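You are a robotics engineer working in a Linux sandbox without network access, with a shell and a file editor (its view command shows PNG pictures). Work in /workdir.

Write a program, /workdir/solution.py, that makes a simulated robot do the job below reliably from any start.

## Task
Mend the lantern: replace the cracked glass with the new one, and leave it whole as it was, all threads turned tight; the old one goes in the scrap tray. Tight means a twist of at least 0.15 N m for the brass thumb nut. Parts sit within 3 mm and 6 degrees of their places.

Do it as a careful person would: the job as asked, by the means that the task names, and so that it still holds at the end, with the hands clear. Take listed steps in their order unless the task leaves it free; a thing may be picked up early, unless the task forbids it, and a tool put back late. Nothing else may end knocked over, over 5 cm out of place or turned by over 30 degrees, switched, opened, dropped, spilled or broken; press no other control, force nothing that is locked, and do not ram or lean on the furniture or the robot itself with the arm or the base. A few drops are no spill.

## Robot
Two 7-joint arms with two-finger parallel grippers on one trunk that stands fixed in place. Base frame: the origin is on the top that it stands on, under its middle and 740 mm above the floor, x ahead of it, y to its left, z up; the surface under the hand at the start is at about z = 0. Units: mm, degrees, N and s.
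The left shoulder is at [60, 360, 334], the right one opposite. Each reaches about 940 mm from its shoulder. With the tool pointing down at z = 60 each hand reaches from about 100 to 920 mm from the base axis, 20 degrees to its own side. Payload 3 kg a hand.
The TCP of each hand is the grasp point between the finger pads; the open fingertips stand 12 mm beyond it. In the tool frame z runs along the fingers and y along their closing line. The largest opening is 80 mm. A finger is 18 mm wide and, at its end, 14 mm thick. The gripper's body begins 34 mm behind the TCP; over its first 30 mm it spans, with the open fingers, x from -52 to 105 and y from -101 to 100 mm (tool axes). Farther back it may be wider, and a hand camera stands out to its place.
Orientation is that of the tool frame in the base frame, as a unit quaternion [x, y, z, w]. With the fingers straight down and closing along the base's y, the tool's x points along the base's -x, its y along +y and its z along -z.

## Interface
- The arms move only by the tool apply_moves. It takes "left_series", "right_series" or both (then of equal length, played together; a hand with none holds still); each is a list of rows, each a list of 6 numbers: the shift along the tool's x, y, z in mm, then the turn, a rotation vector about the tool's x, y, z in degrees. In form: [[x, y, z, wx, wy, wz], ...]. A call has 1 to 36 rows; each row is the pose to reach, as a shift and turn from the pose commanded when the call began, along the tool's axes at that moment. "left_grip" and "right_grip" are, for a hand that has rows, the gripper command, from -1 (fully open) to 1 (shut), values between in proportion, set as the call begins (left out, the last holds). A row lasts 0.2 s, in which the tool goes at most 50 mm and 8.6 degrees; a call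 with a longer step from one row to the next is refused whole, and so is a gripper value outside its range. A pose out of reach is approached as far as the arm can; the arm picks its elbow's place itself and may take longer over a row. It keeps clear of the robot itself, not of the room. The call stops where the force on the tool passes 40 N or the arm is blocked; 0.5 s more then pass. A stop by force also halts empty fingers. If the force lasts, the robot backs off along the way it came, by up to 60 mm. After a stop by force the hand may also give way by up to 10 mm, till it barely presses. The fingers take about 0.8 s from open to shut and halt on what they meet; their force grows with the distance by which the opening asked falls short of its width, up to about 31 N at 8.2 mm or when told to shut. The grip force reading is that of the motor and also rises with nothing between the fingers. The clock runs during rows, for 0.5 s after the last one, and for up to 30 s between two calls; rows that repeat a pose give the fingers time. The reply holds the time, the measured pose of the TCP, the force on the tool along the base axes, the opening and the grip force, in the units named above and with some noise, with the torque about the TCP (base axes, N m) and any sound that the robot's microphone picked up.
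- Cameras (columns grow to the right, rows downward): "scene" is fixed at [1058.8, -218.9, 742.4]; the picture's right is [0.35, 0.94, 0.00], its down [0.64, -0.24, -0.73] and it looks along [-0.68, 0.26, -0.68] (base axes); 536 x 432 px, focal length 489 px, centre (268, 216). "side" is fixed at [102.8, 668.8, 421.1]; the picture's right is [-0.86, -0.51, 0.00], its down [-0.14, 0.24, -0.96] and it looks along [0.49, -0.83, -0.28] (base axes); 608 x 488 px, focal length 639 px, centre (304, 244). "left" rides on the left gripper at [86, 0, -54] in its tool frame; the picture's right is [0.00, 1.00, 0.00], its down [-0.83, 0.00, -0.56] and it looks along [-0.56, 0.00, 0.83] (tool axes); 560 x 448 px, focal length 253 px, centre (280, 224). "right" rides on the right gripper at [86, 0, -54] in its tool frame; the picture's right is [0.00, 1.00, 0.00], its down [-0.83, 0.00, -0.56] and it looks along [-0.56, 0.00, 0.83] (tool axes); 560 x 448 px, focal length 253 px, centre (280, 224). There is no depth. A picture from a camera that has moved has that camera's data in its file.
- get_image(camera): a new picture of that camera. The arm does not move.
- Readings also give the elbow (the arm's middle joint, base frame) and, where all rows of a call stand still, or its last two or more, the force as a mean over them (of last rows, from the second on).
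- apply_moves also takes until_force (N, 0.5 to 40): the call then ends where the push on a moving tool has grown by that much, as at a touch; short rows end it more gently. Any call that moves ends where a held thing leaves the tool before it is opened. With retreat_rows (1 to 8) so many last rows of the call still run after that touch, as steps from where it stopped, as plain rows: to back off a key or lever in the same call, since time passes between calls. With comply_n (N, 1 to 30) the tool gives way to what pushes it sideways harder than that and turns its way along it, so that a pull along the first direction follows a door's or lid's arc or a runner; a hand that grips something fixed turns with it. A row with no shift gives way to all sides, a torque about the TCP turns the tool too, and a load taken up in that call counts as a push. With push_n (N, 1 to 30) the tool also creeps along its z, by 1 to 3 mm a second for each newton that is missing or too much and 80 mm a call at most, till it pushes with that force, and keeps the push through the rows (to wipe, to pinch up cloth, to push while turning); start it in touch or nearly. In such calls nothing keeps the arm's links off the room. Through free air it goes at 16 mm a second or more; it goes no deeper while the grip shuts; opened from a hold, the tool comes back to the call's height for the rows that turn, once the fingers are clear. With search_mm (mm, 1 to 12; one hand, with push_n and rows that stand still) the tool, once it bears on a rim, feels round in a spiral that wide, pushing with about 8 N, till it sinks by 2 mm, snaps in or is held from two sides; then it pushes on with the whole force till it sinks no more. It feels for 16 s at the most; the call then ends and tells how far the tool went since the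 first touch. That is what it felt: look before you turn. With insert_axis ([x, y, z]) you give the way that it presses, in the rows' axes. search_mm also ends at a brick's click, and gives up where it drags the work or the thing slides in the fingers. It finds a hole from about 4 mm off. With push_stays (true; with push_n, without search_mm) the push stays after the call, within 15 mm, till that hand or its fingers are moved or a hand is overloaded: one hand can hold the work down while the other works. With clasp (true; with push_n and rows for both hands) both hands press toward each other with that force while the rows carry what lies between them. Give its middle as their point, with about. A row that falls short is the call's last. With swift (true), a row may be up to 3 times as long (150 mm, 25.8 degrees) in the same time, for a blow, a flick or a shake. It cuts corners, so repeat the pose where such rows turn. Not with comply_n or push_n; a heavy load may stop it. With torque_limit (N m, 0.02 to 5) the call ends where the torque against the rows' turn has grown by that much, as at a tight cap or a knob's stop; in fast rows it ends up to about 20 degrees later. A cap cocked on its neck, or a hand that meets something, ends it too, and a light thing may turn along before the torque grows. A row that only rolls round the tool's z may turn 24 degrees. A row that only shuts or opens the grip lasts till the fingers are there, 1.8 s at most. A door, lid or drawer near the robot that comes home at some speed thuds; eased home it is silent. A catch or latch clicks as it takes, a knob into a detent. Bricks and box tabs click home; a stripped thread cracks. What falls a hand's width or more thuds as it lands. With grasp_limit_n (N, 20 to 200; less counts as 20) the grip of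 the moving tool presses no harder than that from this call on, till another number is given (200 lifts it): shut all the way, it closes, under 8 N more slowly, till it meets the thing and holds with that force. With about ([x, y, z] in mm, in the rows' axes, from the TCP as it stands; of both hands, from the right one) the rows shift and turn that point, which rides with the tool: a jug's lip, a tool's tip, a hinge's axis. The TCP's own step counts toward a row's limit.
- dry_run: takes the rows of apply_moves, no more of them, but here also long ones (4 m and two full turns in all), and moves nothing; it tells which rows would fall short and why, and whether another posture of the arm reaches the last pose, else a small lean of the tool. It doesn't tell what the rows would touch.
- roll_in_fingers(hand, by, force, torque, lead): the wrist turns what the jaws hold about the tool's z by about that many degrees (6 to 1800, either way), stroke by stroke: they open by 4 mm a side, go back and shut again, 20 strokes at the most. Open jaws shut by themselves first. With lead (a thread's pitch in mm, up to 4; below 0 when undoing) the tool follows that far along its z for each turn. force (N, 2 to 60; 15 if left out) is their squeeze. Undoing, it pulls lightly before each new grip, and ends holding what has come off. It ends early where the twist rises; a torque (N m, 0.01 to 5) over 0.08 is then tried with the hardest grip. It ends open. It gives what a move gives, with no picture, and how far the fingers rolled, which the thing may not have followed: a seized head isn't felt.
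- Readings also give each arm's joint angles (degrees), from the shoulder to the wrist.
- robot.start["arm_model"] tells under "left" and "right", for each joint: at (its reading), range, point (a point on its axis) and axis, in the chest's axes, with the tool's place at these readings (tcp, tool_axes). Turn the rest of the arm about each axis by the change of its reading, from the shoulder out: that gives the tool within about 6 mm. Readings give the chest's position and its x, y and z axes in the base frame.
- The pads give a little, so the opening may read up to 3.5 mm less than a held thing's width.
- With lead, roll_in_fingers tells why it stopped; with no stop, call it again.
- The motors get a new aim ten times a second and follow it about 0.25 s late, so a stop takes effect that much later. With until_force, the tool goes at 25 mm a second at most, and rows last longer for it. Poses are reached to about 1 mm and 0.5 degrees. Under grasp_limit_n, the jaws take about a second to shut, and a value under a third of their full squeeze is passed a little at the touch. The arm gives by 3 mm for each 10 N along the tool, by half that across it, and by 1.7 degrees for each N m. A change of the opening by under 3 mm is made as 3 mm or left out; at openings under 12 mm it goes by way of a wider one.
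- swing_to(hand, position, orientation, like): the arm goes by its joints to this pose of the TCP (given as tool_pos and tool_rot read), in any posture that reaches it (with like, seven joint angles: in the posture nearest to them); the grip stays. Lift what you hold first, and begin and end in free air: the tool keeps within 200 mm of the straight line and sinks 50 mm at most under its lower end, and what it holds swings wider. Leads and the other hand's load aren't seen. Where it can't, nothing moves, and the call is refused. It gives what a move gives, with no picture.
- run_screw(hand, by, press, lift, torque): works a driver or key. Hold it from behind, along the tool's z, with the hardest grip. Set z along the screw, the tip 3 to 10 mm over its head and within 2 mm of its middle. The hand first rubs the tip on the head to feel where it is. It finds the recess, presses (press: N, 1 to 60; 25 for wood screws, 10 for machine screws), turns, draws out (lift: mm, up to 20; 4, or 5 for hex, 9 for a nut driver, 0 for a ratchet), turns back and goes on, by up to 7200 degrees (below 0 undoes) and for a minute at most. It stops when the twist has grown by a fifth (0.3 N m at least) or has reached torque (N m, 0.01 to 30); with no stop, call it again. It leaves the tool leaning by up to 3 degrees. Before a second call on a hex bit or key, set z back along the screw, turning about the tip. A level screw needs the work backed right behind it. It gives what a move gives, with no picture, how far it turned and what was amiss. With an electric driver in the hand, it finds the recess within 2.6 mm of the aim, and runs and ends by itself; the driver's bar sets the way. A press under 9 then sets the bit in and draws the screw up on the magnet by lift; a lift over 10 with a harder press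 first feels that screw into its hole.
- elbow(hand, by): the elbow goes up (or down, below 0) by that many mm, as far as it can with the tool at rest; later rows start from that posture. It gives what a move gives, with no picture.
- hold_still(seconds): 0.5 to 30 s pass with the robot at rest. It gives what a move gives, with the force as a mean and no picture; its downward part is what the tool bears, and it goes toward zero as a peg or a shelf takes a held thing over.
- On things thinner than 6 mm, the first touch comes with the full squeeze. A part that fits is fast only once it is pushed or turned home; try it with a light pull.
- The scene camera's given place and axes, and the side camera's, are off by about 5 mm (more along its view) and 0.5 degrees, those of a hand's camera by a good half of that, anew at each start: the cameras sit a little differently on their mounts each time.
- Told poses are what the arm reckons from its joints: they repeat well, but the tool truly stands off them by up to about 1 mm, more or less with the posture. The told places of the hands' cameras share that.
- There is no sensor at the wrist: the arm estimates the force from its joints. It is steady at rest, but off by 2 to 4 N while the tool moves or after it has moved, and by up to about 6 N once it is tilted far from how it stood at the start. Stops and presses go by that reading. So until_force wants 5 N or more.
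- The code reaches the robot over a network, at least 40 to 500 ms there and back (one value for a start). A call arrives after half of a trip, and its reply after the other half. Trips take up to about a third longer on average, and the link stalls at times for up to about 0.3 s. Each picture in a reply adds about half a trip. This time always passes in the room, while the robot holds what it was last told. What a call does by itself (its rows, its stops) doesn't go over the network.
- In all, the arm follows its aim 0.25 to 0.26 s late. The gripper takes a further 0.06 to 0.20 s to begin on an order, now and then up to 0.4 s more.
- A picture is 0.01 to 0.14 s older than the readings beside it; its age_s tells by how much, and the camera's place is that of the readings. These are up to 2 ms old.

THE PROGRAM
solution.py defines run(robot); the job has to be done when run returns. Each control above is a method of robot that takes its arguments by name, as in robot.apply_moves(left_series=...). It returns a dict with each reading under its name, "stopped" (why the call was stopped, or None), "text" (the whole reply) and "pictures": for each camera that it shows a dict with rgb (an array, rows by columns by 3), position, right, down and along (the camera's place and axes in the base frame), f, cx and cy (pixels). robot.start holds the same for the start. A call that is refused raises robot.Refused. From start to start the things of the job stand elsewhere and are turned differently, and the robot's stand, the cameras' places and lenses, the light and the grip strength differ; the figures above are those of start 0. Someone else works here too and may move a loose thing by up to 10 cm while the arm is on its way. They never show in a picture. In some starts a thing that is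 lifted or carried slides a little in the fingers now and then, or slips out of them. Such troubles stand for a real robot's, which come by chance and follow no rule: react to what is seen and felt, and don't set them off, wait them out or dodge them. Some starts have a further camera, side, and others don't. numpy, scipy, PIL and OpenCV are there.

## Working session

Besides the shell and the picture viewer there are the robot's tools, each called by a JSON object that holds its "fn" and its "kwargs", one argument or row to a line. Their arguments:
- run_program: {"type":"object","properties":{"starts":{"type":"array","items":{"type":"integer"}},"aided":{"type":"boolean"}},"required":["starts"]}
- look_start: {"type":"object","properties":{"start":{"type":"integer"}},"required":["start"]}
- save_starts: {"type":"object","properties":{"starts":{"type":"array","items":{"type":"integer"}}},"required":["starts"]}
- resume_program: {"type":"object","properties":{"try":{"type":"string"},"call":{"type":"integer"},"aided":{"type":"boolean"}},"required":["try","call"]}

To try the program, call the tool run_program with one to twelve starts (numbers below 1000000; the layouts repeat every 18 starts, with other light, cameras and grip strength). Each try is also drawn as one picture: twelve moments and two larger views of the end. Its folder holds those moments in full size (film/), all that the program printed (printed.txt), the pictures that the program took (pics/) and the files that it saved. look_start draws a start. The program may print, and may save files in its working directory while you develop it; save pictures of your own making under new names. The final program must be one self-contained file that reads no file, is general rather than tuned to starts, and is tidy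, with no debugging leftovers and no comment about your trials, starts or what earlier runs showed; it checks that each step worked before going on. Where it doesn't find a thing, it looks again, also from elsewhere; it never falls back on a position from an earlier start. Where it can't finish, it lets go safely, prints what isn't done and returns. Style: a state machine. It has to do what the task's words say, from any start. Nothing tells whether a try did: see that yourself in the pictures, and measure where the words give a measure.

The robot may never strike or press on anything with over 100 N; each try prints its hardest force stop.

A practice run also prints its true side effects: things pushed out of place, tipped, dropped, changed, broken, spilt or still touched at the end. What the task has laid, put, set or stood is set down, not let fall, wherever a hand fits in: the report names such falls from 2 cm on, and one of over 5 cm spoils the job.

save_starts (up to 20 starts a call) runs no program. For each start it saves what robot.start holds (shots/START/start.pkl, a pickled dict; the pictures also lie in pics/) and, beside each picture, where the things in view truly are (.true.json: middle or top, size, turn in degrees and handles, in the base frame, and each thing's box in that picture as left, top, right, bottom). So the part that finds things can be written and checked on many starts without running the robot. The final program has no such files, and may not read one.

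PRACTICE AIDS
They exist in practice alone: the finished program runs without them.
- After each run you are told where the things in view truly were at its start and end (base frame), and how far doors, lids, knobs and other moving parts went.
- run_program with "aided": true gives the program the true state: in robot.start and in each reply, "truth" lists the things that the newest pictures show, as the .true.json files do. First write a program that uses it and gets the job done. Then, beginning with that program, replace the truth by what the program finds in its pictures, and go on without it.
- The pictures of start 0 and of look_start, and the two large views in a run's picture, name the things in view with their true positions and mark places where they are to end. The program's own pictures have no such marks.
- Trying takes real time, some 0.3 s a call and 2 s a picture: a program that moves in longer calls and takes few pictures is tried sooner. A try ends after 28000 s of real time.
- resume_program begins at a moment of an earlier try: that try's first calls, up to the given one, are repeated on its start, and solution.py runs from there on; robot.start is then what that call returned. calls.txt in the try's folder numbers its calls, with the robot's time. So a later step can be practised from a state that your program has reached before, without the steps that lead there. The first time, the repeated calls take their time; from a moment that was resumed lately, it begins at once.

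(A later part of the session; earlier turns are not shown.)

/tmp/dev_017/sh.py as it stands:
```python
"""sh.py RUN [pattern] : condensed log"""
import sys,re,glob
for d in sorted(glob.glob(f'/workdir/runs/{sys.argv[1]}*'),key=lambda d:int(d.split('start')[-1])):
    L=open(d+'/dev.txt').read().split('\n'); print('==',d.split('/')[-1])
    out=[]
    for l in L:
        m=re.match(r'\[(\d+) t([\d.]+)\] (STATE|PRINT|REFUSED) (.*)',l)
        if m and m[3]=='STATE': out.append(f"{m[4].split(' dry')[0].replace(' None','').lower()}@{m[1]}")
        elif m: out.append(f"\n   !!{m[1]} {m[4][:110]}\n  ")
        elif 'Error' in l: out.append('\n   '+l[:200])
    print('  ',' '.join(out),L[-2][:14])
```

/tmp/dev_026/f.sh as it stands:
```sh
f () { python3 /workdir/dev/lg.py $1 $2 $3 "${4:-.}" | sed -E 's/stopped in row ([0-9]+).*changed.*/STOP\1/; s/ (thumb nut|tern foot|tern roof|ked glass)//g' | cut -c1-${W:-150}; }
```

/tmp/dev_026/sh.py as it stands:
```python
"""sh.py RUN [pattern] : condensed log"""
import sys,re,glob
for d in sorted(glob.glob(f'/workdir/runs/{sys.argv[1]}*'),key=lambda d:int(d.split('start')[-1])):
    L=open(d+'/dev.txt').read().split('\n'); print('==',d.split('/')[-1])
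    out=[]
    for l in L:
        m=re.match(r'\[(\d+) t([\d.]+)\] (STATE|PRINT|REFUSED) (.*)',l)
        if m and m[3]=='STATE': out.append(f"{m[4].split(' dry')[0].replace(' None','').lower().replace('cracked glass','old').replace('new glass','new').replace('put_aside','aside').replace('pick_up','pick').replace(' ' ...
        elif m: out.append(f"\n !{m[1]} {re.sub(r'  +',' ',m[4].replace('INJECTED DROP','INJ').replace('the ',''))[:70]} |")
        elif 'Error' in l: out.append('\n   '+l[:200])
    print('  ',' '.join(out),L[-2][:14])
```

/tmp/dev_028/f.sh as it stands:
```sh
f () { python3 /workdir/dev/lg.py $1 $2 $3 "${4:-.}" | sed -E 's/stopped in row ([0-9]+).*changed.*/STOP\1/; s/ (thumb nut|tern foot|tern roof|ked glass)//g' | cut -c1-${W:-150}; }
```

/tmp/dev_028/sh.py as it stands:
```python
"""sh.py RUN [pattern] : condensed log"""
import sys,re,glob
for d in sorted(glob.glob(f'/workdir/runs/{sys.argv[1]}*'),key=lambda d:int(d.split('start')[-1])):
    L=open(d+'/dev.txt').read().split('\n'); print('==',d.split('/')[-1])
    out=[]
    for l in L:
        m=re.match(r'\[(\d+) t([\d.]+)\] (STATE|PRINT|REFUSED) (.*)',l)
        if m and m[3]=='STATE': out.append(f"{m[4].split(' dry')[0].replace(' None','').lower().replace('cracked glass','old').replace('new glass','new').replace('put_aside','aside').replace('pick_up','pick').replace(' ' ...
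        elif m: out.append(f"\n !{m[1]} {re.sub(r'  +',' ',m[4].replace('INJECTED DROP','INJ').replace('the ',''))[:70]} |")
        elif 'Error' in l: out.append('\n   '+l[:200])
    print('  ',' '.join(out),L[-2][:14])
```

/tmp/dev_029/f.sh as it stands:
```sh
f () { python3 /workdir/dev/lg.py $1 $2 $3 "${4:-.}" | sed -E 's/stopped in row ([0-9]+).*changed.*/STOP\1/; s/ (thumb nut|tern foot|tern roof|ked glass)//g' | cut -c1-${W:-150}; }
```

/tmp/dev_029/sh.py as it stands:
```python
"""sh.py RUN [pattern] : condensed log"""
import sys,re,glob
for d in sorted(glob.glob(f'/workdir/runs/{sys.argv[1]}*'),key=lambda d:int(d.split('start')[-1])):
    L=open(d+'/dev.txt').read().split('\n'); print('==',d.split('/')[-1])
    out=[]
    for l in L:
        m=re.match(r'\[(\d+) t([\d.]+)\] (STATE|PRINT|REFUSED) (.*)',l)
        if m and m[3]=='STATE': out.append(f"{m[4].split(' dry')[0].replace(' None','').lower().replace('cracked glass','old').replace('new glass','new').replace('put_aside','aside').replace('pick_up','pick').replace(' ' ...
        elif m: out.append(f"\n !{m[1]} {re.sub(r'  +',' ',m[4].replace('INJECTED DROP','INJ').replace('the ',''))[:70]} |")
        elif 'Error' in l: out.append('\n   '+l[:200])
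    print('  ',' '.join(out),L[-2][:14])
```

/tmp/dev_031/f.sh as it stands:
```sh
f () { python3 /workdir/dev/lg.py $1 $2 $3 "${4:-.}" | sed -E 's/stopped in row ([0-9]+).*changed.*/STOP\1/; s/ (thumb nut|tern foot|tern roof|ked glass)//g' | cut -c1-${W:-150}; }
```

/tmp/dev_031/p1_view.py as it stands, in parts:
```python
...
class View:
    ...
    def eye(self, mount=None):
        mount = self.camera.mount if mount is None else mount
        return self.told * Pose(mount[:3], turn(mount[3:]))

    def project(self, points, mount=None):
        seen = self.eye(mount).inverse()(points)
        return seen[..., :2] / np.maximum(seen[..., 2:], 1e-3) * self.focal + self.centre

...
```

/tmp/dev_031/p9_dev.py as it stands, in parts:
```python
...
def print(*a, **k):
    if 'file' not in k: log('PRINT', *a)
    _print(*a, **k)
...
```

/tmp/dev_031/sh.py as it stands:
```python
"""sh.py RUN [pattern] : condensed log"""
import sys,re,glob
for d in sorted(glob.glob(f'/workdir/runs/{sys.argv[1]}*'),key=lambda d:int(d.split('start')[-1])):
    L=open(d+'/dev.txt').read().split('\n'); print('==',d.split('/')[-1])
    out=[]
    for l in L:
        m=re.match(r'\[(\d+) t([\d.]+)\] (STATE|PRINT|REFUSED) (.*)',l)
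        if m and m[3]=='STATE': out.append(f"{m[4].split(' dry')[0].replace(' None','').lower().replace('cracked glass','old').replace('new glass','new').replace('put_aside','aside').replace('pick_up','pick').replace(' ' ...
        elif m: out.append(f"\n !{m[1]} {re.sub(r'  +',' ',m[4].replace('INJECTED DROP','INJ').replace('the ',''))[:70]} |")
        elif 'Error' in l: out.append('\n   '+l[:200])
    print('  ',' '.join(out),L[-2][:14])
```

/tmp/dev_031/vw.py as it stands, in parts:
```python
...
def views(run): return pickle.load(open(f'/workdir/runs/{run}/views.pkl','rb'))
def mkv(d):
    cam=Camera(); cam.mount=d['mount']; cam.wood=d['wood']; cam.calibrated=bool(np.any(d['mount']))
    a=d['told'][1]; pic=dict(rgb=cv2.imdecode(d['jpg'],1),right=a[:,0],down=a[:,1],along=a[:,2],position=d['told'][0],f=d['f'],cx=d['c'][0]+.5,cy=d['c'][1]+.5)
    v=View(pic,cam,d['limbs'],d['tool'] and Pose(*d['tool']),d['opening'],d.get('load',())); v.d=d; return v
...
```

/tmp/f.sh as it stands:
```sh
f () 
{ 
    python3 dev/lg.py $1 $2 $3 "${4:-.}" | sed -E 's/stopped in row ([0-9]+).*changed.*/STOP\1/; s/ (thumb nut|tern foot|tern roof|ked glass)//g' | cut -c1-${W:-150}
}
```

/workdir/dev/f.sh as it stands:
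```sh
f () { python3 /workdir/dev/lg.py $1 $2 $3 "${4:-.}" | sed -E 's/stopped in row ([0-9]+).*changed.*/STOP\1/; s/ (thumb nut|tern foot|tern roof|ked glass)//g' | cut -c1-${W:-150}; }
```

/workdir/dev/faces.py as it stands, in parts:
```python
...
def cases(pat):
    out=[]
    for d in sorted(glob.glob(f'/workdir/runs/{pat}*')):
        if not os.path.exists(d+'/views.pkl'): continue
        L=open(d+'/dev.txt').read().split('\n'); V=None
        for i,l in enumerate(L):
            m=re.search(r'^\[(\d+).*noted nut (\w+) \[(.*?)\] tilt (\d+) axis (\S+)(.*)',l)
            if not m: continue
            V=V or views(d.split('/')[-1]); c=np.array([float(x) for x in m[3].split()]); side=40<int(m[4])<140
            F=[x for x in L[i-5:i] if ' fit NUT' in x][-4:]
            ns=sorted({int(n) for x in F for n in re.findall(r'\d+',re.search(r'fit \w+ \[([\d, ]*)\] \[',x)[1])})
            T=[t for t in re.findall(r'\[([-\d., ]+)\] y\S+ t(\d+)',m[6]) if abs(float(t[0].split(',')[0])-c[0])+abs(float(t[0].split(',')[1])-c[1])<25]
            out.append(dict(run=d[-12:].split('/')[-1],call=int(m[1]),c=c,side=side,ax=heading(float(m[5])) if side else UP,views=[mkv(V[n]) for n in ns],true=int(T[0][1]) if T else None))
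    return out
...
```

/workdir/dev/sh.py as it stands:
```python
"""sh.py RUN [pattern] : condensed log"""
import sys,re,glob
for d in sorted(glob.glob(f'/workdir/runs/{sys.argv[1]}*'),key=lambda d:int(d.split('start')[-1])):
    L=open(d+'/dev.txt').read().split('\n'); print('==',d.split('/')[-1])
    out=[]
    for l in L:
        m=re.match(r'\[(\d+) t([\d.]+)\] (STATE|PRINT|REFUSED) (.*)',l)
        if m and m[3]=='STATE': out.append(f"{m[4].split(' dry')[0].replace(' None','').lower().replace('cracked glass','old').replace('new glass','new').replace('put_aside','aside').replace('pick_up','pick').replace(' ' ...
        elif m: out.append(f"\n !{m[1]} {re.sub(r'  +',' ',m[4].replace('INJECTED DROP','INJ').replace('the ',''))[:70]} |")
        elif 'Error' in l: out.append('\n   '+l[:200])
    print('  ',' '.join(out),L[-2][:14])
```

{"fn": "run_program", "kwargs": {
  "starts": [0,1,2,3,4,5,6,7,8,9,10,11],
  "aided": true
}}

```text
start 0: the program ran to its end; ended at 797 s after 547 calls; force stops 0; side effects: none; picture: runs/032_start0/film.png
truly, at the start (base frame, mm): glass middle [233.0, 79.0, 55.0], turned 7.0 degrees; lantern roof middle [389.0, -35.0, 161.0], turned 135.0 degrees; brass thumb nut middle [428.0, -74.0, 137.0], turned 135.0 degrees; brass thumb nut middle [350.0, 3.0, 137.0], turned 135.0 degrees; cracked glass middle [389.0, -35.0, 73.0], turned 135.0 degrees; lantern scrap top [620.0, -150.0, 4.0], turned 154.0 degrees; leaflet middle [225.0, -255.0, 133.0], turned 126.0 degrees; scrap tray middle [620.0, -150.0, 18.0], turned 154.0 degrees; lantern foot middle [389.0, -35.0, 71.0], turned 135.0 degrees
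truly, at the end (base frame, mm): 
UNSCREW: the nut left the fingers
UNSCREW: the nut left the fingers
PICK_UP: the right arm finds no way
PICK_UP: the right arm finds no way
The lantern is mended, and the cracked glass is in the tray.

start 1: the program ran to its end; ended at 608 s after 362 calls; force stops 0; side effects: none; picture: runs/032_start1/film.png
truly, at the start (base frame, mm): glass middle [400.0, 156.0, 55.0], turned -89.0 degrees; lantern roof middle [460.0, -35.0, 161.0], turned 135.0 degrees; brass thumb nut middle [499.0, -74.0, 137.0], turned 135.0 degrees; brass thumb nut middle [421.0, 4.0, 137.0], turned 135.0 degrees; cracked glass middle [460.0, -35.0, 73.0], turned 135.0 degrees; lantern scrap top [539.0, -205.0, 4.0], turned 38.0 degrees; scrap tray middle [539.0, -205.0, 18.0], turned 38.0 degrees
truly, at the end (base frame, mm): glass middle [400.0, 156.0, 55.0], turned -89.0 degrees; lantern roof middle [459.0, -34.0, 161.0], turned 135.0 degrees; brass thumb nut middle [498.0, -72.0, 137.0], turned 135.0 degrees; brass thumb nut middle [585.0, 98.0, 6.0], turned 26.0 degrees; cracked glass middle [459.0, -33.0, 73.0], turned 135.0 degrees; lantern scrap top [539.0, -205.0, 4.0], turned 38.0 degrees; lantern foot middle [459.0, -34.0, 71.0], turned 135.0 degrees; scrap tray middle [539.0, -205.0, 18.0], turned 38.0 degrees
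PUT_ASIDE: the nut left the fingers
PUT_ASIDE: the nut left the fingers
PUT_ASIDE: the nut left the fingers
The lantern is mended, and the cracked glass is in the tray.

start 2: the program ran to its end; ended at 613 s after 384 calls; force stops 0; side effects: none; picture: runs/032_start2/film.png
truly, at the start (base frame, mm): glass middle [354.0, 132.0, 55.0], turned 0.0 degrees; lantern roof middle [460.0, -35.0, 161.0], turned 135.0 degrees; brass thumb nut middle [498.0, -74.0, 137.0], turned 135.0 degrees; brass thumb nut middle [421.0, 3.0, 137.0], turned 135.0 degrees; cracked glass middle [460.0, -35.0, 73.0], turned 135.0 degrees; lantern scrap top [639.0, -162.0, 4.0], turned 156.0 degrees; scrap tray middle [639.0, -162.0, 18.0], turned 156.0 degrees; lantern foot middle [460.0, -35.0, 71.0], turned 135.0 degrees
truly, at the end (base frame, mm): glass middle [354.0, 132.0, 55.0], turned 0.0 degrees; lantern roof middle [460.0, -33.0, 161.0], turned 134.0 degrees; brass thumb nut middle [499.0, -72.0, 137.0], turned 134.0 degrees; brass thumb nut middle [647.0, -436.0, 6.0], turned 18.0 degrees; cracked glass middle [460.0, -33.0, 73.0], turned 134.0 degrees; lantern scrap top [639.0, -162.0, 4.0], turned 156.0 degrees; scrap tray middle [639.0, -162.0, 18.0], turned 156.0 degrees
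PUT_ASIDE: the nut left the fingers
The lantern is mended, and the cracked glass is in the tray.

start 3: the program ran to its end; ended at 586 s after 398 calls; force stops 0; side effects: none; picture: runs/032_start3/film.png
truly, at the start (base frame, mm): glass middle [506.0, 138.0, 55.0], turned 4.0 degrees; lantern roof middle [495.0, -71.0, 161.0], turned 135.0 degrees; brass thumb nut middle [534.0, -110.0, 137.0], turned 135.0 degrees; brass thumb nut middle [456.0, -32.0, 137.0], turned 135.0 degrees; cracked glass middle [495.0, -71.0, 73.0], turned 135.0 degrees; lantern scrap top [712.0, -217.0, 4.0], turned 155.0 degrees; leaflet middle [279.0, -258.0, 133.0], turned 135.0 degrees; lantern foot middle [495.0, -71.0, 71.0], turned 135.0 degrees; scrap tray middle [712.0, -217.0, 18.0], turned 155.0 degrees
truly, at the end (base frame, mm): glass middle [506.0, 138.0, 55.0], turned 4.0 degrees; lantern roof middle [492.0, -72.0, 161.0], turned 134.0 degrees; brass thumb nut middle [239.0, 155.0, 6.0], turned 159.0 degrees; brass thumb nut middle [370.0, 168.0, 6.0], turned 31.0 degrees; cracked glass middle [492.0, -72.0, 73.0], turned 134.0 degrees; lantern scrap top [712.0, -217.0, 4.0], turned 155.0 degrees; lantern foot middle [492.0, -72.0, 71.0], turned 134.0 degrees; leaflet middle [279.0, -258.0, 133.0], turned 135.0 degrees
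UNSCREW: the nut left the fingers
UNSCREW: the nut left the fingers
The lantern is mended, and the cracked glass is in the tray.

start 4: the program ran to its end; ended at 690 s after 475 calls; force stops 0; side effects: none; picture: runs/032_start4/film.png
truly, at the start (base frame, mm): glass middle [306.0, 70.0, 55.0], turned 52.0 degrees; lantern roof middle [495.0, -71.0, 161.0], turned 135.0 degrees; brass thumb nut middle [534.0, -110.0, 137.0], turned 135.0 degrees; brass thumb nut middle [456.0, -32.0, 137.0], turned 135.0 degrees; cracked glass middle [495.0, -71.0, 73.0], turned 135.0 degrees; lantern scrap top [680.0, -188.0, 4.0], turned 132.0 degrees; leaflet middle [330.0, -237.0, 133.0], turned 128.0 degrees; scrap tray middle [680.0, -188.0, 18.0], turned 132.0 degrees; lantern foot middle [495.0, -71.0, 71.0], turned 135.0 degrees
truly, at the end (base frame, mm): 
UNSCREW: the nut left the fingers
PICK_UP: the right arm finds no way
PICK_UP: the right arm finds no way
UNSCREW: the nut left the fingers
The lantern is mended, and the cracked glass is in the tray.

start 5: the program ran to its end; ended at 3075 s after 1922 calls; force stops 0; side effects: none; picture: runs/032_start5/film.png
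truly, at the start (base frame, mm): glass middle [314.0, 68.0, 55.0], turned 97.0 degrees; lantern roof middle [389.0, -35.0, 161.0], turned 135.0 degrees; brass thumb nut middle [428.0, -74.0, 137.0], turned 135.0 degrees; brass thumb nut middle [350.0, 3.0, 137.0], turned 135.0 degrees; cracked glass middle [389.0, -35.0, 73.0], turned 135.0 degrees; lantern scrap top [508.0, -179.0, 4.0], turned 110.0 degrees; scrap tray middle [508.0, -179.0, 18.0], turned 110.0 degrees; leaflet middle [193.0, -219.0, 133.0], turned 135.0 degrees; lantern foot middle [389.0, -35.0, 71.0], turned 135.0 degrees
truly, at the end (base frame, mm): glass middle [314.0, 68.0, 55.0], turned 97.0 degrees; lantern roof middle [389.0, -35.0, 161.0], turned 137.0 degrees; brass thumb nut middle [436.0, -111.0, 6.0], turned 97.0 degrees; brass thumb nut middle [408.0, 176.0, 6.0], turned 141.0 degrees; cracked glass middle [389.0, -35.0, 73.0], turned 137.0 degrees; lantern scrap top [508.0, -179.0, 4.0], turned 110.0 degrees; leaflet middle [193.0, -219.0, 133.0], turned 135.0 degrees; lantern foot middle [389.0, -35.0, 71.0], turned 137.0 degrees; scrap tray middle [508.0, -179.0, 18.0], turned 110.0 degrees
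UNSCREW: the nut left the fingers
PUT_ASIDE: the nut left the fingers
UNSCREW: the nut left the fingers
SEARCH: the nut is not in sight
PICK_UP: the right arm finds no way
SEARCH: the nut is not in sight
PICK_UP: the right arm finds no way
SEARCH: the nut is not in sight
SEARCH: the nut is not in sight
The lantern is mended, and the cracked glass is in the tray.

start 6: the program ran to its end; ended at 588 s after 419 calls; force stops 0; side effects: none; picture: runs/032_start6/film.png
truly, at the start (base frame, mm): glass middle [328.0, 70.0, 55.0], turned 119.0 degrees; lantern roof middle [460.0, -35.0, 161.0], turned 135.0 degrees; brass thumb nut middle [498.0, -74.0, 137.0], turned 135.0 degrees; brass thumb nut middle [421.0, 3.0, 137.0], turned 135.0 degrees; cracked glass middle [460.0, -35.0, 73.0], turned 135.0 degrees; lantern scrap top [641.0, -92.0, 4.0], turned 140.0 degrees; leaflet middle [344.0, -286.0, 133.0], turned 150.0 degrees; scrap tray middle [641.0, -92.0, 18.0], turned 140.0 degrees; lantern foot middle [460.0, -35.0, 71.0], turned 135.0 degrees
truly, at the end (base frame, mm): glass middle [328.0, 70.0, 55.0], turned 119.0 degrees; lantern roof middle [459.0, -35.0, 161.0], turned 135.0 degrees; brass thumb nut middle [498.0, -73.0, 137.0], turned 135.0 degrees; brass thumb nut middle [161.0, 63.0, 6.0], turned -36.0 degrees; cracked glass middle [460.0, -34.0, 73.0], turned 135.0 degrees; lantern scrap top [641.0, -92.0, 4.0], turned 140.0 degrees; lantern foot middle [459.0, -35.0, 71.0], turned 135.0 degrees; leaflet middle [344.0, -286.0, 133.0], turned 150.0 degrees
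The lantern is mended, and the cracked glass is in the tray.

start 7: the program ran to its end; ended at 815 s after 1382 calls; force stops 0; side effects: none; picture: runs/032_start7/film.png
truly, at the start (base frame, mm): glass middle [23.0, 198.0, 55.0], turned -44.0 degrees; lantern roof middle [247.0, 318.0, 161.0], turned -135.0 degrees; brass thumb nut middle [286.0, 357.0, 137.0], turned -135.0 degrees; brass thumb nut middle [209.0, 279.0, 137.0], turned -135.0 degrees; cracked glass middle [247.0, 318.0, 73.0], turned -135.0 degrees; lantern scrap top [337.0, 510.0, 4.0], turned -150.0 degrees; leaflet middle [470.0, 137.0, 133.0], turned -149.0 degrees; scrap tray middle [337.0, 510.0, 18.0], turned -150.0 degrees; lantern foot middle [247.0, 318.0, 71.0], turned -135.0 degrees
truly, at the end (base frame, mm): glass middle [23.0, 198.0, 55.0], turned -44.0 degrees; lantern roof middle [248.0, 319.0, 161.0], turned -132.0 degrees; brass thumb nut middle [335.0, -114.0, 6.0], turned 128.0 degrees; brass thumb nut middle [234.0, 122.0, 6.0], turned -114.0 degrees; cracked glass middle [247.0, 319.0, 73.0], turned -132.0 degrees; lantern scrap top [337.0, 510.0, 4.0], turned -150.0 degrees; lantern foot middle [247.0, 319.0, 71.0], turned -132.0 degrees; leaflet middle [470.0, 137.0, 133.0], turned -149.0 degrees; scrap tray middle [337.0, 510.0, 18.0], turned -150.0 degrees
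UNSCREW: the nut left the fingers
UNSCREW: the nut left the fingers
UNSCREW: the right arm finds no way
UNSCREW: the nut left the fingers
The lantern is mended, and the cracked glass is in the tray.

start 8: the program ran to its end; ended at 958 s after 581 calls; force stops 0; side effects: none; picture: runs/032_start8/film.png
truly, at the start (base frame, mm): glass middle [344.0, 71.0, 55.0], turned 122.0 degrees; lantern roof middle [460.0, -35.0, 161.0], turned 135.0 degrees; brass thumb nut middle [498.0, -74.0, 137.0], turned 135.0 degrees; brass thumb nut middle [421.0, 3.0, 137.0], turned 135.0 degrees; cracked glass middle [460.0, -35.0, 73.0], turned 135.0 degrees; lantern scrap top [659.0, -127.0, 4.0], turned 142.0 degrees; leaflet middle [279.0, -276.0, 133.0], turned 135.0 degrees; scrap tray middle [659.0, -127.0, 18.0], turned 142.0 degrees
truly, at the end (base frame, mm): glass middle [344.0, 71.0, 55.0], turned 122.0 degrees; lantern roof middle [457.0, -36.0, 161.0], turned 134.0 degrees; brass thumb nut middle [645.0, -295.0, 6.0], turned 160.0 degrees; brass thumb nut middle [433.0, 183.0, 6.0], turned 105.0 degrees; cracked glass middle [457.0, -36.0, 73.0], turned 134.0 degrees; lantern scrap top [659.0, -127.0, 4.0], turned 142.0 degrees; scrap tray middle [659.0, -127.0, 18.0], turned 142.0 degrees; lantern foot middle [457.0, -36.0, 71.0], turned 134.0 degrees; leaflet middle [279.0, -276.0, 133.0], turned 135.0 degrees
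UNSCREW: the nut left the fingers
UNSCREW: the nut left the fingers
The lantern is mended, and the cracked glass is in the tray.

start 9: the program ran to its end; ended at 407 s after 244 calls; force stops 0; side effects: none; picture: runs/032_start9/film.png
truly, at the start (base frame, mm): glass middle [373.0, 139.0, 55.0], turned 82.0 degrees; lantern roof middle [460.0, -106.0, 161.0], turned 135.0 degrees; brass thumb nut middle [499.0, -145.0, 137.0], turned 135.0 degrees; brass thumb nut middle [421.0, -67.0, 137.0], turned 135.0 degrees; cracked glass middle [460.0, -106.0, 73.0], turned 135.0 degrees; lantern scrap top [659.0, -253.0, 4.0], turned 120.0 degrees; lantern foot middle [460.0, -106.0, 71.0], turned 135.0 degrees; leaflet middle [232.0, -231.0, 133.0], turned 135.0 degrees; scrap tray middle [659.0, -253.0, 18.0], turned 120.0 degrees
truly, at the end (base frame, mm): glass middle [373.0, 139.0, 55.0], turned 82.0 degrees; lantern roof middle [460.0, -104.0, 161.0], turned 135.0 degrees; brass thumb nut middle [498.0, -143.0, 137.0], turned 135.0 degrees; brass thumb nut middle [486.0, 100.0, 6.0], turned 100.0 degrees; cracked glass middle [460.0, -104.0, 73.0], turned 134.0 degrees; lantern scrap top [659.0, -253.0, 4.0], turned 120.0 degrees; lantern foot middle [460.0, -104.0, 71.0], turned 135.0 degrees; leaflet middle [232.0, -231.0, 133.0], turned 135.0 degrees; scrap tray middle [659.0, -253.0, 18.0], turned 120.0 degrees
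The lantern is mended, and the cracked glass is in the tray.

start 10: the program ran to its end; ended at 729 s after 526 calls; force stops 1, the hardest at 40 N; side effects: none; picture: runs/032_start10/film.png
truly, at the start (base frame, mm): glass middle [456.0, 156.0, 55.0], turned -150.0 degrees; lantern roof middle [460.0, -35.0, 161.0], turned 135.0 degrees; brass thumb nut middle [498.0, -74.0, 137.0], turned 135.0 degrees; brass thumb nut middle [421.0, 3.0, 137.0], turned 135.0 degrees; cracked glass middle [460.0, -35.0, 73.0], turned 135.0 degrees; lantern scrap top [617.0, -183.0, 4.0], turned 104.0 degrees; scrap tray middle [617.0, -183.0, 18.0], turned 104.0 degrees; lantern foot middle [460.0, -35.0, 71.0], turned 135.0 degrees
truly, at the end (base frame, mm): glass middle [456.0, 156.0, 55.0], turned -150.0 degrees; lantern roof middle [453.0, -41.0, 161.0], turned 130.0 degrees; brass thumb nut middle [193.0, 119.0, 6.0], turned 151.0 degrees; brass thumb nut middle [316.0, 198.0, 6.0], turned -126.0 degrees; cracked glass middle [454.0, -42.0, 73.0], turned 130.0 degrees; lantern scrap top [617.0, -183.0, 4.0], turned 104.0 degrees; leaflet middle [250.0, -206.0, 133.0], turned 148.0 degrees; lantern foot middle [453.0, -42.0, 71.0], turned 131.0 degrees
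UNSCREW: the nut left the fingers
UNSCREW: the nut left the fingers
UNSCREW: the nut left the fingers
PICK_UP: the right arm did not get there: stopped in row 1 (right hand): the force on the tool passed its limit at 40 N (the readings are from after the stop); the commanded pose is now the measured one
The lantern is mended, and the cracked glass is in the tray.

start 11: the program ran to its end; ended at 870 s after 551 calls; force stops 0; side effects: none; picture: runs/032_start11/film.png
truly, at the start (base frame, mm): glass middle [106.0, 143.0, 55.0], turned 78.0 degrees; lantern roof middle [389.0, 35.0, 161.0], turned 135.0 degrees; brass thumb nut middle [428.0, -4.0, 137.0], turned 135.0 degrees; brass thumb nut middle [350.0, 74.0, 137.0], turned 135.0 degrees; cracked glass middle [389.0, 35.0, 73.0], turned 135.0 degrees; lantern scrap top [526.0, -98.0, 4.0], turned 106.0 degrees; scrap tray middle [526.0, -98.0, 18.0], turned 106.0 degrees; lantern foot middle [389.0, 35.0, 71.0], turned 135.0 degrees; leaflet middle [261.0, -190.0, 133.0], turned 131.0 degrees
truly, at the end (base frame, mm): glass middle [106.0, 143.0, 55.0], turned 78.0 degrees; lantern roof middle [390.0, 35.0, 161.0], turned 138.0 degrees; brass thumb nut middle [704.0, -194.0, 6.0], turned 145.0 degrees; brass thumb nut middle [617.0, -205.0, 6.0], turned 36.0 degrees; cracked glass middle [389.0, 35.0, 73.0], turned 137.0 degrees; lantern scrap top [526.0, -98.0, 4.0], turned 106.0 degrees; scrap tray middle [526.0, -98.0, 18.0], turned 106.0 degrees; lantern foot middle [389.0, 35.0, 71.0], turned 138.0 degrees; leaflet middle [261.0, -190.0, 133.0], turned 131.0 degrees
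UNSCREW: the nut left the fingers
UNSCREW: the nut left the fingers
PICK_UP: the fingers missed the nut
The lantern is mended, and the cracked glass is in the tray.
```

```bash
cd /workdir; python3 dev/sh.py 032 | sed 's/thumb nut.*|/|/; s/ !\([0-9]*\) /!\1 /' | tr -d '\n' | sed 's/== /\n== /g' | sed 's/nut left fingers/LEFT/g; s/noted nut/N/g; s/search:nut/S/g; s/pick:nut/P/g; s/aside:nut/A/g; s/unscrew:nut/U/g; s/![0-9]* INJ on rod | *![0-9]* UNSCREW: LEFT/INJ/g; s/survey@0//; s/![0-9]* The lantern.*//; s/  */ /g' | cut -c1-1500
```

```text
== 032_start0 !0 MODE cock | U@25 INJ | S@193 !208 N ASTRAY [339.6 -4. 143.1] tilt 104 axis -131 | P@208 A@221 S@229 !253 N ASTRAY [500.2 92.3 12.9] tilt 91 axis -135 | P@253 A@262 S@271 !291 N TABLE [ 581.1 -302.2 6. ] tilt 0 axis 0 | U@291 INJ | S@425 !462 N ASTRAY [483.7 -82.3 8.5] tilt 171 axis -178 | P@462 !462 PICK_UP: right arm finds no way | S@464 !491 N ASTRAY [483.6 -82.6 8.5] tilt 168 axis 127 | P@491 !491 PICK_UP: right arm finds no way | S@493 !547 N ASTRAY [483. -82.4 8.5] tilt 168 axis 108 | pick:roof@547 
== 032_start1 !0 MODE faces | U@25 A@169 !171 PUT_ASIDE: LEFT | S@174 !195 N ASTRAY [559.9 29. 13.9] tilt 70 axis -27 | P@195 !195 FACES | !195 FACES | A@207 S@219 !238 N TABLE [ 638.2 -111.8 6. ] tilt 0 axis 0 | U@238 !238 LIE flat | P@238 A@251 S@261 !286 N ASTRAY [651. 39.8 13.5] tilt 87 axis -52 | P@286 A@296 !298 PUT_ASIDE: LEFT | S@301 !324 N ASTRAY [711.9 13. 13.7] tilt 0 axis 0 | P@324 A@336 !338 PUT_ASIDE: LEFT | S@341 !362 N TABLE [586.3 98. 6. ] tilt 0 axis 0 | U@362 
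== 032_start2 !0 MODE faces | U@25 A@158 U@167 !167 LIE flat | P@167 A@177 S@186 !214 N ASTRAY [378.7 232.3 12.8] tilt 88 axis 134 | P@214 !214 FACES | A@225 S@234 !259 N ASTRAY [609. 58.6 13.1] tilt 95 axis 150 | P@259 !259 FACES | A@269 S@278 !303 N ASTRAY [614.3 43.4 12.6] tilt 90 axis -112 | P@303 A@315 !317 PUT_ASIDE: LEFT | S@320 !342 N ASTRAY [526.7 108.7 13. ] tilt 86 axis -93 | P@342 A@354 S@364 !384 N TABLE [ 647.7 -436.4 6. ] tilt 0 axis 0 | U@384 
== 032_start3 !0 MODE cock | U@25 INJ | S@158 !167 N ASTRAY [458. -32.5 143.7] tilt 42 axis -15 | P@167 A@179 S@187 !205 N TABLE [370.3 167.9 6. ] tilt 0 axis 0 | U@205 INJ | S@337 !352 N ASTRAY [ 524.9 -130.9 147.2] tilt 107 axis -90 | P@352 A@361 S@372 !398 N TABLE [238.3 154.9 6. ] tilt 0 axis 0 | pick:roof@398 
== 032_start4 !0 MODE cock | U@25 INJ | S@158 !185 N ASTRAY [274.5 28.8 5.6] tilt 180 axis -90 | P@185 !185 PICK_UP: right arm finds no way | S@187 !205 N ASTRAY [274.4 28.9 5.6] tilt 180 axis -90 | P@205 !205 PICK_UP: right arm finds no way | S@207 !225 N ASTRAY [274.4 29. 5.9] tilt 180 axis -90 | U@225 INJ | S@360 !378 N ASTRAY [274.4 28.9 5.9] tilt 180 axis -90 | S@378 !393 N ASTRAY [ 515. -109.9 142.4] tilt 96 axis -178 | P@393 A@403 S@412 !436 N ASTRAY [600.9 62.5 12.6] tilt 90 axis 162 | P@436 A@447 S@456 !475 N TABLE [609.2 61.8 6. ] tilt 0 axis 0 | pick:roof@475 
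== 032_start5 !0 MODE cock | U@25 INJ | S@192 !207 N ASTRAY [365.1 11.2 145.8] tilt 75 axis 34 | P@207 A@218 S@228 !252 N ASTRAY [607.9 -81.6 12.8] tilt 92 axis -75 | P@252 A@262 !264 PUT_ASIDE: LEFT | S@267 !290 N ASTRAY [510.2 29.4 13.4] tilt 81 axis -109 | P@290 A@302 S@310 !330 N TABLE [408.7 175.6 6. ] tilt 0 axis 0 | U@330 INJ | S@462 !729 SEARCH: nut is not in sight | S@731 !975 N ASTRAY [ 436.7 -110.6 12.9] tilt 88 axis 118 | P@975 !975 PICK_UP: right arm finds no way | S@977 !1262 SEARCH: nut is not in sight | S@1264 !1340 N ASTRAY [ 436.4 -111.1 13.5] tilt 90 axis -72 | P@1340 !1340 PICK_UP: right arm finds no way | S@1342 !1608 SEARCH: nut is not in sight | S@1610 !1848 SEARCH: nut is not in sight | S@1850 !1922 N TABLE [ 436.5 -111. 6. ] tilt 0 axis 0 | pick:roof@1922 
== 032_start6 !0 MODE faces | U@25 A@151 U@160 !160 LIE flat | P@160 A@172 S@184 !282 N ASTRAY [352.7 282.9 12.9] tilt 92 axis -175 | P@282 !282 FACES | A@294 S@302 !326 N ASTRAY [569.3 96.7 12.8] tilt 88 axis 166 | P@326 !326 FACES | A@337 S@345 !369 N ASTRAY [571.8 105. 13. ] tilt 86 axis 167 | P@369 A@381 S@394 !419 N TABLE [161.5 63.5 6. ] tilt 0 axis 0 | U@419 
== 032_start7 !0 MODE cock | U@92 INJ | S@223 !261 N ASTRAY [270.8 364.2 141.1] tilt 87 axis -49 | P@261 A@271 S@280 !300 N ASTRAY [211.8 -51.8 5.5] tilt 180 axis -90 | P@300 A@311 S@321 !346 N ASTRAY [ 333.8 -108.7 12.6] tilt 90 axis 156 | P@346 A@356 S@364 !384 N TABLE [ 335. -113.7 6. ] tilt 0 axis 0 | U@384 INJ | S@517 !851 N LANTERN [210.2 278.2 143.5] tilt 0 axis 0 | U@851 !1051 UNSCREW: right arm finds no way | U@1053 INJ | S@1211 !1382 N TABLE [234.3 122.5 6. ] tilt 0 axis 0 | pick:roof@1382 
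== 032_start8 !0 MODE cock | U@25 INJ | S@166 !181 N ASTRAY [418.9 -12.4 144.5] tilt 99 axis -99 | P@181 A@190 S@198 !223 N ASTRAY [431.2 169.8 12.6] tilt 90 axis -99 | P@223 A@235 S@243 !262 N TABLE [432. 184.1 6. ] tilt 0 axis 0 | U@262 INJ | S@394 !409 N ASTRAY [476.2 -73.7 144.8] tilt 100 axis 179 | P@409 A@421 S@432 !456 N ASTRAY [225. 61.8 13.6] tilt 101 axis -66 | P@456 A@466 S@509 !535 N ASTRAY [ 630.1 -291.5 13.5] tilt 79 axis 138 | P@535 A@547 S@562 !581 N TABLE [ 644.8 -293.9 6. ] tilt 0 axis 0 | pick:roof@581 
== 032_start9 !0 MODE faces | U@25 A@149 U@159 !159 LIE flat | P@159 A@169 S@179 !204 N ASTRAY [483.6 102. 12.8] tilt 91 axis -13 | P@204 !204 FACES | !204 FACES | A@216 S@225 !244 N TABLE [485.6 99.3 6. ] tilt 0 axis 0 | U@244 
== 032_start10 !0 MODE cock | U@25 INJ | S@160 !175 N ASTRAY [431.8 13.1 142.9] tilt 69 axis 55 | P@175 A@187 S@197 !231 N TABLE [315.3 197.5 6. ] tilt 0 axis 0 | U@231 !355 UNSCREW: LEFT | S@358 !367 N LANTERN [491.3 -77.6 143.2] tilt 0 axis 0 | U@367 INJ | S@400 !415 N ASTRAY [477.4 -84. 138.6] tilt 79 axis 29 | P@415 !422 PICK_UP: right arm did not get there: stopped in row 1 (right hand): f | S@425 !440 N ASTRAY [479.9 -87.6 145.8] tilt 83 axis 19 | P@440 A@450 S@461 !486 N ASTRAY [626.2 32.3 12.7] tilt 89 axis -32 | P@486 A@497 S@507 !526 N TABLE [192.2 118.5 6. ] tilt 0 axis 0 | pick:roof@526 
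== 032_start11 !0 MODE cock | U@25 INJ | S@187 !202 N ASTRAY [363.8 85. 143.1] tilt 88 axis 47 | P@202 A@215 S@223 !248 N ASTRAY [507.5 159.8 12.8] tilt 88 axis 170 | P@248 A@256 S@265 !293 N TABLE [ 617.4 -204.8 6. ] tilt 0 axis 0 | U@293 INJ | S@425 !440 N ASTRAY [426.9 16.5 152.4] tilt 88 axis 87 | P@440 !448 PICK_UP: fingers missed nut | S@451 !467 N ASTRAY [424.6 17.8 148.1] tilt 98 axis 79 | P@467 A@479 S@488 !513 N ASTRAY [513.7 160.9 12.7] tilt 91 axis 164 | P@513 A@523 S@532 !551 N TABLE [ 704.2 -193.7 6. ] tilt 0 axis 0 | pick:roof@551 
```

```bash
cd /workdir; . dev/f.sh; W=200 f 032_start5 462 1922 'guesses|PRINT' | awk '{print}' | sed 's/\[408.0, 176.0, 6.0\] y141.0 t0//' | cut -c1-170 | head -44
```

```text
[471] guesses nut [80, 81, 82] ['[ 435.9 -112.6 20.6] t85 s0.60', '[476. -49.6 17.1] t69 s0.17'] [436.0, -111.0, 6.0] y97.0 t180 |  
[471] guesses nut [80, 81, 82] ['[ 436. -108.2 6. ] t0 s0.50'] [436.0, -111.0, 6.0] y97.0 t180 |  
[481] guesses nut [83, 84, 85] ['[407.9 162.9 23.2] t85 s0.63', '[ 440. -114.3 35. ] t82 s0.33', '[ 436.3 -106.5 16.7] t90 s0.32'] [436.0, -111.0, 6.0] y97.0 t180 |  
[490] guesses nut [86, 87, 88] ['[409.9 163. 29.8] t86 s0.45', '[400.3 166. 19. ] t84 s0.41', '[396.2 174.5 29.4] t61 s0.29'] [436.0, -111.0, 6.0] y97.0 t180 |  
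[490] guesses nut [86, 87, 88] ['[405.8 187.9 6. ] t0 s0.24', '[421.1 178.2 6. ] t0 s0.23', '[400.4 166. 6. ] t0 s0.23'] [436.0, -111.0, 6.0] y97.0 t180 |  
[499] guesses nut [89, 90, 91] ['[ 434.4 -110.7 15.1] t65 s0.54', '[ 429.5 -111.9 30.5] t74 s0.42', '[ 418.5 -113.9 56.7] t11 s0.26'] [436.0, -111.0, 6.0] y97.0 t180 |  
[499] guesses nut [89, 90, 91] ['[ 436.2 -109.5 6. ] t0 s0.47'] [436.0, -111.0, 6.0] y97.0 t180 |  
[508] guesses nut [92, 93, 94] ['[ 435.2 -110.9 13.5] t79 s0.61', '[ 432.1 -114.5 27.7] t81 s0.52', '[424.9 -73.1 129.2] t34 s0.18'] [436.0, -111.0, 6.0] y97.0 t180 |  
[508] guesses nut [92, 93, 94] ['[ 435.9 -109.2 6. ] t0 s0.51'] [436.0, -111.0, 6.0] y97.0 t180 |  
[517] guesses nut [95, 96, 97] ['[419.7 168.3 11.3] t29 s0.41', '[424.5 158. 28.4] t80 s0.37', '[450.4 -86.1 65.5] t85 s0.36'] [436.0, -111.0, 6.0] y97.0 t180 |  
[526] guesses nut [98, 99, 100] ['[410.3 163.1 28.5] t88 s0.42', '[396.7 171.9 13.9] t86 s0.35', '[413.1 163.7 14.9] t17 s0.30'] [436.0, -111.0, 6.0] y97.0 t180 |  
[526] guesses nut [98, 99, 100] ['[397.5 181.4 6. ] t0 s0.25', '[417.9 167. 6. ] t0 s0.24', '[412.6 187.7 6. ] t0 s0.22'] [436.0, -111.0, 6.0] y97.0 t180 |  
[535] guesses nut [101, 102, 103] ['[409.2 162.9 26.8] t89 s0.48', '[399.1 167.4 19.5] t80 s0.42', '[417.8 166.7 16.1] t77 s0.28'] [436.0, -111.0, 6.0] y97.0 t180 |  
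[535] guesses nut [101, 102, 103] ['[403.7 187.1 6. ] t0 s0.24', '[420.8 172. 6. ] t0 s0.23', '[406.2 163.2 6. ] t0 s0.22'] [436.0, -111.0, 6.0] y97.0 t180 |  
[544] guesses nut [104, 105, 106] ['[ 435.9 -110.3 12.8] t89 s0.63', '[ 432.8 -112.2 28.5] t10 s0.45', '[ 428.6 -115.5 42. ] t75 s0.43'] [436.0, -111.0, 6.0] y97.0 t180 |
[544] guesses nut [104, 105, 106] ['[ 436.5 -109.7 6. ] t0 s0.56'] [436.0, -111.0, 6.0] y97.0 t180 |  
[553] guesses nut [107, 108, 109] ['[ 449.1 -101.6 47.8] t73 s0.33', '[351.4 -98. 13.9] t73 s0.31', '[254.8 -11.1 14.2] t51 s0.25'] [436.0, -111.0, 6.0] y97.0 t180 |  
[562] guesses nut [110, 111, 112] ['[ 434.9 -110.3 13. ] t86 s0.58', '[ 429.6 -111.6 28. ] t52 s0.41', '[ 411.1 -110.4 79.9] t87 s0.20'] [436.0, -111.0, 6.0] y97.0 t180 |
[562] guesses nut [110, 111, 112] ['[ 436.6 -109.2 6. ] t0 s0.49'] [436.0, -111.0, 6.0] y97.0 t180 |  
[571] guesses nut [113, 114, 115] ['[ 394.1 -122.2 79.3] t86 s0.22', '[420.4 -74.1 143.4] t17 s0.20'] [436.0, -111.0, 6.0] y97.0 t180 |  
[571] guesses nut [113, 114, 115] [] [436.0, -111.0, 6.0] y97.0 t180 |  
[580] guesses nut [116, 117, 118] [] [436.0, -111.0, 6.0] y97.0 t180 |  
[580] guesses nut [116, 117, 118] [] [436.0, -111.0, 6.0] y97.0 t180 |  
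[589] guesses nut [119, 120, 121] ['[396.1 174.8 17.9] t80 s0.48', '[393.8 169.9 31.1] t3 s0.45', '[413.3 187.3 7.6] t7 s0.20'] [436.0, -111.0, 6.0] y97.0 t180 |  
[599] guesses nut [122, 123, 124] ['[396.8 170.1 22.8] t83 s0.46', '[409.3 162.8 22.3] t83 s0.39', '[419.1 168.1 10.7] t16 s0.22'] [436.0, -111.0, 6.0] y97.0 t180 |  
[599] guesses nut [122, 123, 124] ['[397.2 180.6 6. ] t0 s0.25', '[402.4 164.6 6. ] t0 s0.24', '[419. 182.9 6. ] t0 s0.24'] [436.0, -111.0, 6.0] y97.0 t180 |  
[608] guesses nut [125, 126, 127] ['[398.5 168.2 28.5] t88 s0.47', '[412.3 163.1 13.3] t85 s0.35', '[412.2 163.5 32.5] t77 s0.33'] [436.0, -111.0, 6.0] y97.0 t180 |  
[608] guesses nut [125, 126, 127] ['[408.3 162.8 6. ] t0 s0.24', '[399.6 184.3 6. ] t0 s0.23', '[419.5 168.8 6. ] t0 s0.23'] [436.0, -111.0, 6.0] y97.0 t180 |  
[617] guesses nut [128, 129, 130] ['[405.6 163.2 24.7] t75 s0.39', '[396.2 177. 20.4] t25 s0.34', '[417.9 167. 17.8] t15 s0.27'] [436.0, -111.0, 6.0] y97.0 t180 |  
[617] guesses nut [128, 129, 130] ['[398.9 183.5 6. ] t0 s0.25', '[419.9 169.3 6. ] t0 s0.23', '[398.8 167.7 6. ] t0 s0.21'] [436.0, -111.0, 6.0] y97.0 t180 |  
[663] guesses nut [131, 132, 133] ['[ 419. -113.9 28.4] t84 s0.39', '[ 396.9 -113.9 48.4] t74 s0.31', '[ 365.3 -114.7 77.6] t11 s0.31'] [436.0, -111.0, 6.0] y97.0 t180 | 
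[675] guesses nut [134, 135, 136] ['[ 434.1 -111.6 14.5] t87 s0.53', '[ 425.5 -115.5 38.9] t28 s0.35', '[425.1 -68.4 138.3] t50 s0.26'] [436.0, -111.0, 6.0] y97.0 t180 | 
[675] guesses nut [134, 135, 136] ['[ 436.1 -109.5 6. ] t0 s0.44'] [436.0, -111.0, 6.0] y97.0 t180 |  
[684] guesses nut [137, 138, 139] ['[ 435.3 -110.5 12.8] t88 s0.57', '[ 429.2 -115. 24.9] t17 s0.46'] [436.0, -111.0, 6.0] y97.0 t180 |  
[684] guesses nut [137, 138, 139] ['[ 436.6 -110.4 6. ] t0 s0.51'] [436.0, -111.0, 6.0] y97.0 t180 |  
[693] guesses nut [140, 141, 142] ['[ 435. -112.5 14.4] t74 s0.56', '[ 426.6 -115. 27.3] t6 s0.50', '[416.6 -77.1 148. ] t31 s0.19'] [436.0, -111.0, 6.0] y97.0 t180 |  
[693] guesses nut [140, 141, 142] [] [436.0, -111.0, 6.0] y97.0 t180 |  
[702] guesses nut [143, 144, 145] ['[ 432.5 -114.4 52. ] t14 s0.32', '[ 434.4 -114. 123.2] t75 s0.26', '[ 437.7 -111.4 96.3] t20 s0.23'] [436.0, -111.0, 6.0] y97.0 t180 |
[711] guesses nut [146, 147, 148] ['[ 435.1 -111.3 12.8] t89 s0.55', '[ 431.6 -112.9 25.2] t85 s0.47', '[426.9 -69. 145.1] t84 s0.19'] [436.0, -111.0, 6.0] y97.0 t180 |  
[711] guesses nut [146, 147, 148] ['[ 435.1 -108.3 6. ] t0 s0.48'] [436.0, -111.0, 6.0] y97.0 t180 |  
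[720] guesses nut [149, 150, 151] ['[ 435.5 -112.9 17.2] t86 s0.55', '[ 430.2 -112.4 32.9] t77 s0.49', '[473.4 -71.1 13.7] t75 s0.17'] [436.0, -111.0, 6.0] y97.0 t180 |  
[720] guesses nut [149, 150, 151] ['[ 436.2 -107.4 6. ] t0 s0.50', '[476.4 -79.9 6. ] t0 s0.16'] [436.0, -111.0, 6.0] y97.0 t180 |  
[729] guesses nut [152, 153, 154] ['[ 435.8 -110.3 14.1] t81 s0.60', '[ 431.6 -112.8 28.1] t80 s0.49', '[477.3 -74.2 16.8] t72 s0.17'] [436.0, -111.0, 6.0] y97.0 t180 |  
[729] guesses nut [152, 153, 154] ['[ 436.6 -109.2 6. ] t0 s0.49', '[481.7 -82.2 6. ] t0 s0.16'] [436.0, -111.0, 6.0] y97.0 t180 |  
```

```bash
cd /workdir; . dev/f.sh; W=190 f 032_start7 517 1053 'guesses|PRINT|STATE' | head -24; W=150 f 032_start7 851 1053 '.' | awk 'NR<8 || NR%25==0'
```

```text
[517] STATE SEARCH nut dry 120 real 768 cpu 21 
[851] guesses nut [81, 82] ['[209.1 279.3 143.5] t13 s1.00', '[209. 273.1 157. ] t80 s0.87', '[162. 299.5 17.5] t84 s0.29'] [335.0, -114.0, 6.0] y128.0 t0 | [210.0, 278.0, 143.0] y-78.0 t0 
[851] guesses nut [81, 82] ['[153.9 303.9 6. ] t0 s0.25', '[158.4 325.3 6. ] t0 s0.22'] [335.0, -114.0, 6.0] y128.0 t0 | [210.0, 278.0, 143.0] y-78.0 t0 
[851] PRINT noted nut LANTERN [210.2 278.2 143.5] tilt 0 axis 0 [335.0, -114.0, 6.0] y128.0 t0 | [210.0, 278.0, 143.0] y-78.0 t0 
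[851] STATE UNSCREW nut dry 446 real 894 cpu 26 
[1051] PRINT UNSCREW: the right arm finds no way 
[1053] STATE UNSCREW nut dry 644 real 1032 cpu 30 
[851] dry r 1/24 at [194. 248. 275.] y103 roll-25 to [100. 210. 405.] y32 the other arm 
[851] guesses nut [81, 82] ['[209.1 279.3 143.5] t13 s1.00', '[209. 273.1 157. ] t80 s0.87', '[162. 299.5 17.5] t84 s0.29'] [335.0, -114.0, 6.0] y128.
[851] guesses nut [81, 82] ['[153.9 303.9 6. ] t0 s0.25', '[158.4 325.3 6. ] t0 s0.22'] [335.0, -114.0, 6.0] y128.0 t0 | [210.0, 278.0, 143.0] y-78.0 
[851] fit NUT [81, 82] [210.2 278.2 137.5] y0.0 t0.0 d[-0.4 -0.4 1.1] s0.93 ok [335.0, -114.0, 6.0] y128.0 t0 | [210.0, 278.0, 143.0] y-78.0 t0 
[851] fit NUT_UNDERSIDE [81, 82] [210.3 278.1 137.8] y0.0 t0.0 d[-0.3 -0.5 1.4] s0.09 BAD [335.0, -114.0, 6.0] y128.0 t0 | [210.0, 278.0, 143.0] y-78.
[851] fit NUT [81, 82] [210.2 278.2 137.5] y0.0 t0.0 d[ 1.1 -1.2 0. ] s0.91 ok [335.0, -114.0, 6.0] y128.0 t0 | [210.0, 278.0, 143.0] y-78.0 t0 
[851] fit NUT_UNDERSIDE [81, 82] [210.3 278.1 137.7] y0.0 t0.0 d[ 1.1 -1.2 0.2] s0.06 BAD [335.0, -114.0, 6.0] y128.0 t0 | [210.0, 278.0, 143.0] y-78.
[857] dry r 3/32 at [211. 279. 260.] y94 roll-18 to [211. 279. 152.] y8 the other arm 
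[882] dry r 3/32 at [211. 279. 260.] y94 roll-18 to [211. 279. 152.] y8 the other arm 
[907] dry r 3/30 at [211. 279. 260.] y94 roll-17 to [211. 279. 152.] y18 the other arm 
[934] dry r 11/35 at [175. 190. 260.] y56 roll23 to [211. 279. 152.] y8 the other arm 
[959] dry r 15/36 at [216. 180. 260.] y29 roll45 to [211. 279. 152.] y8 the other arm 
[984] dry r 17/36 at [228. 234. 260.] y10 roll64 to [211. 279. 152.] y8 the other arm 
[1009] dry r 11/33 at [232. 218. 260.] y72 roll1 to [211. 279. 152.] y38 the other arm 
[1034] dry r 18/36 at [235. 256. 260.] y30 roll44 to [211. 279. 152.] y28 the other arm 
```

```bash
cd /workdir; cat > /tmp/t.py <<'E'
import sys; sys.path.insert(0,'/workdir/dev')
from vw import *
V=views('032_start5'); keep=[V[i] for i in (80,81,82,92,93,94,104,105,106)]; pickle.dump(keep,open('/tmp/k5.pkl','wb'))
ims=[]
for d in keep[:6]:
    v=mkv(d); c=v.project(np.array([436,-111,6.])).astype(int); print(v.eye().place,c)
    ims.append(cv2.resize(np.pad(v.rgb.astype('u1'),((80,80),(80,80),(0,0)))[c[1]+20:c[1]+140,c[0]+20:c[0]+140],None,fx=2,fy=2))
cv2.imwrite('v/a.png',np.vstack([np.hstack(ims[:3]),np.hstack(ims[3:])])[...,::-1])
E
python3 /tmp/t.py
```

```text
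[ 455.1 -154.2  330.6] [283 103]
[ 361.  -124.5  330.4] [250 121]
[356.3 -25.9 329.7] [256 155]
[ 456.6 -189.7  254.4] [280 153]
[ 364.7 -153.4  253.5] [275 153]
[367.3 -54.7 253.9] [274 157]
```

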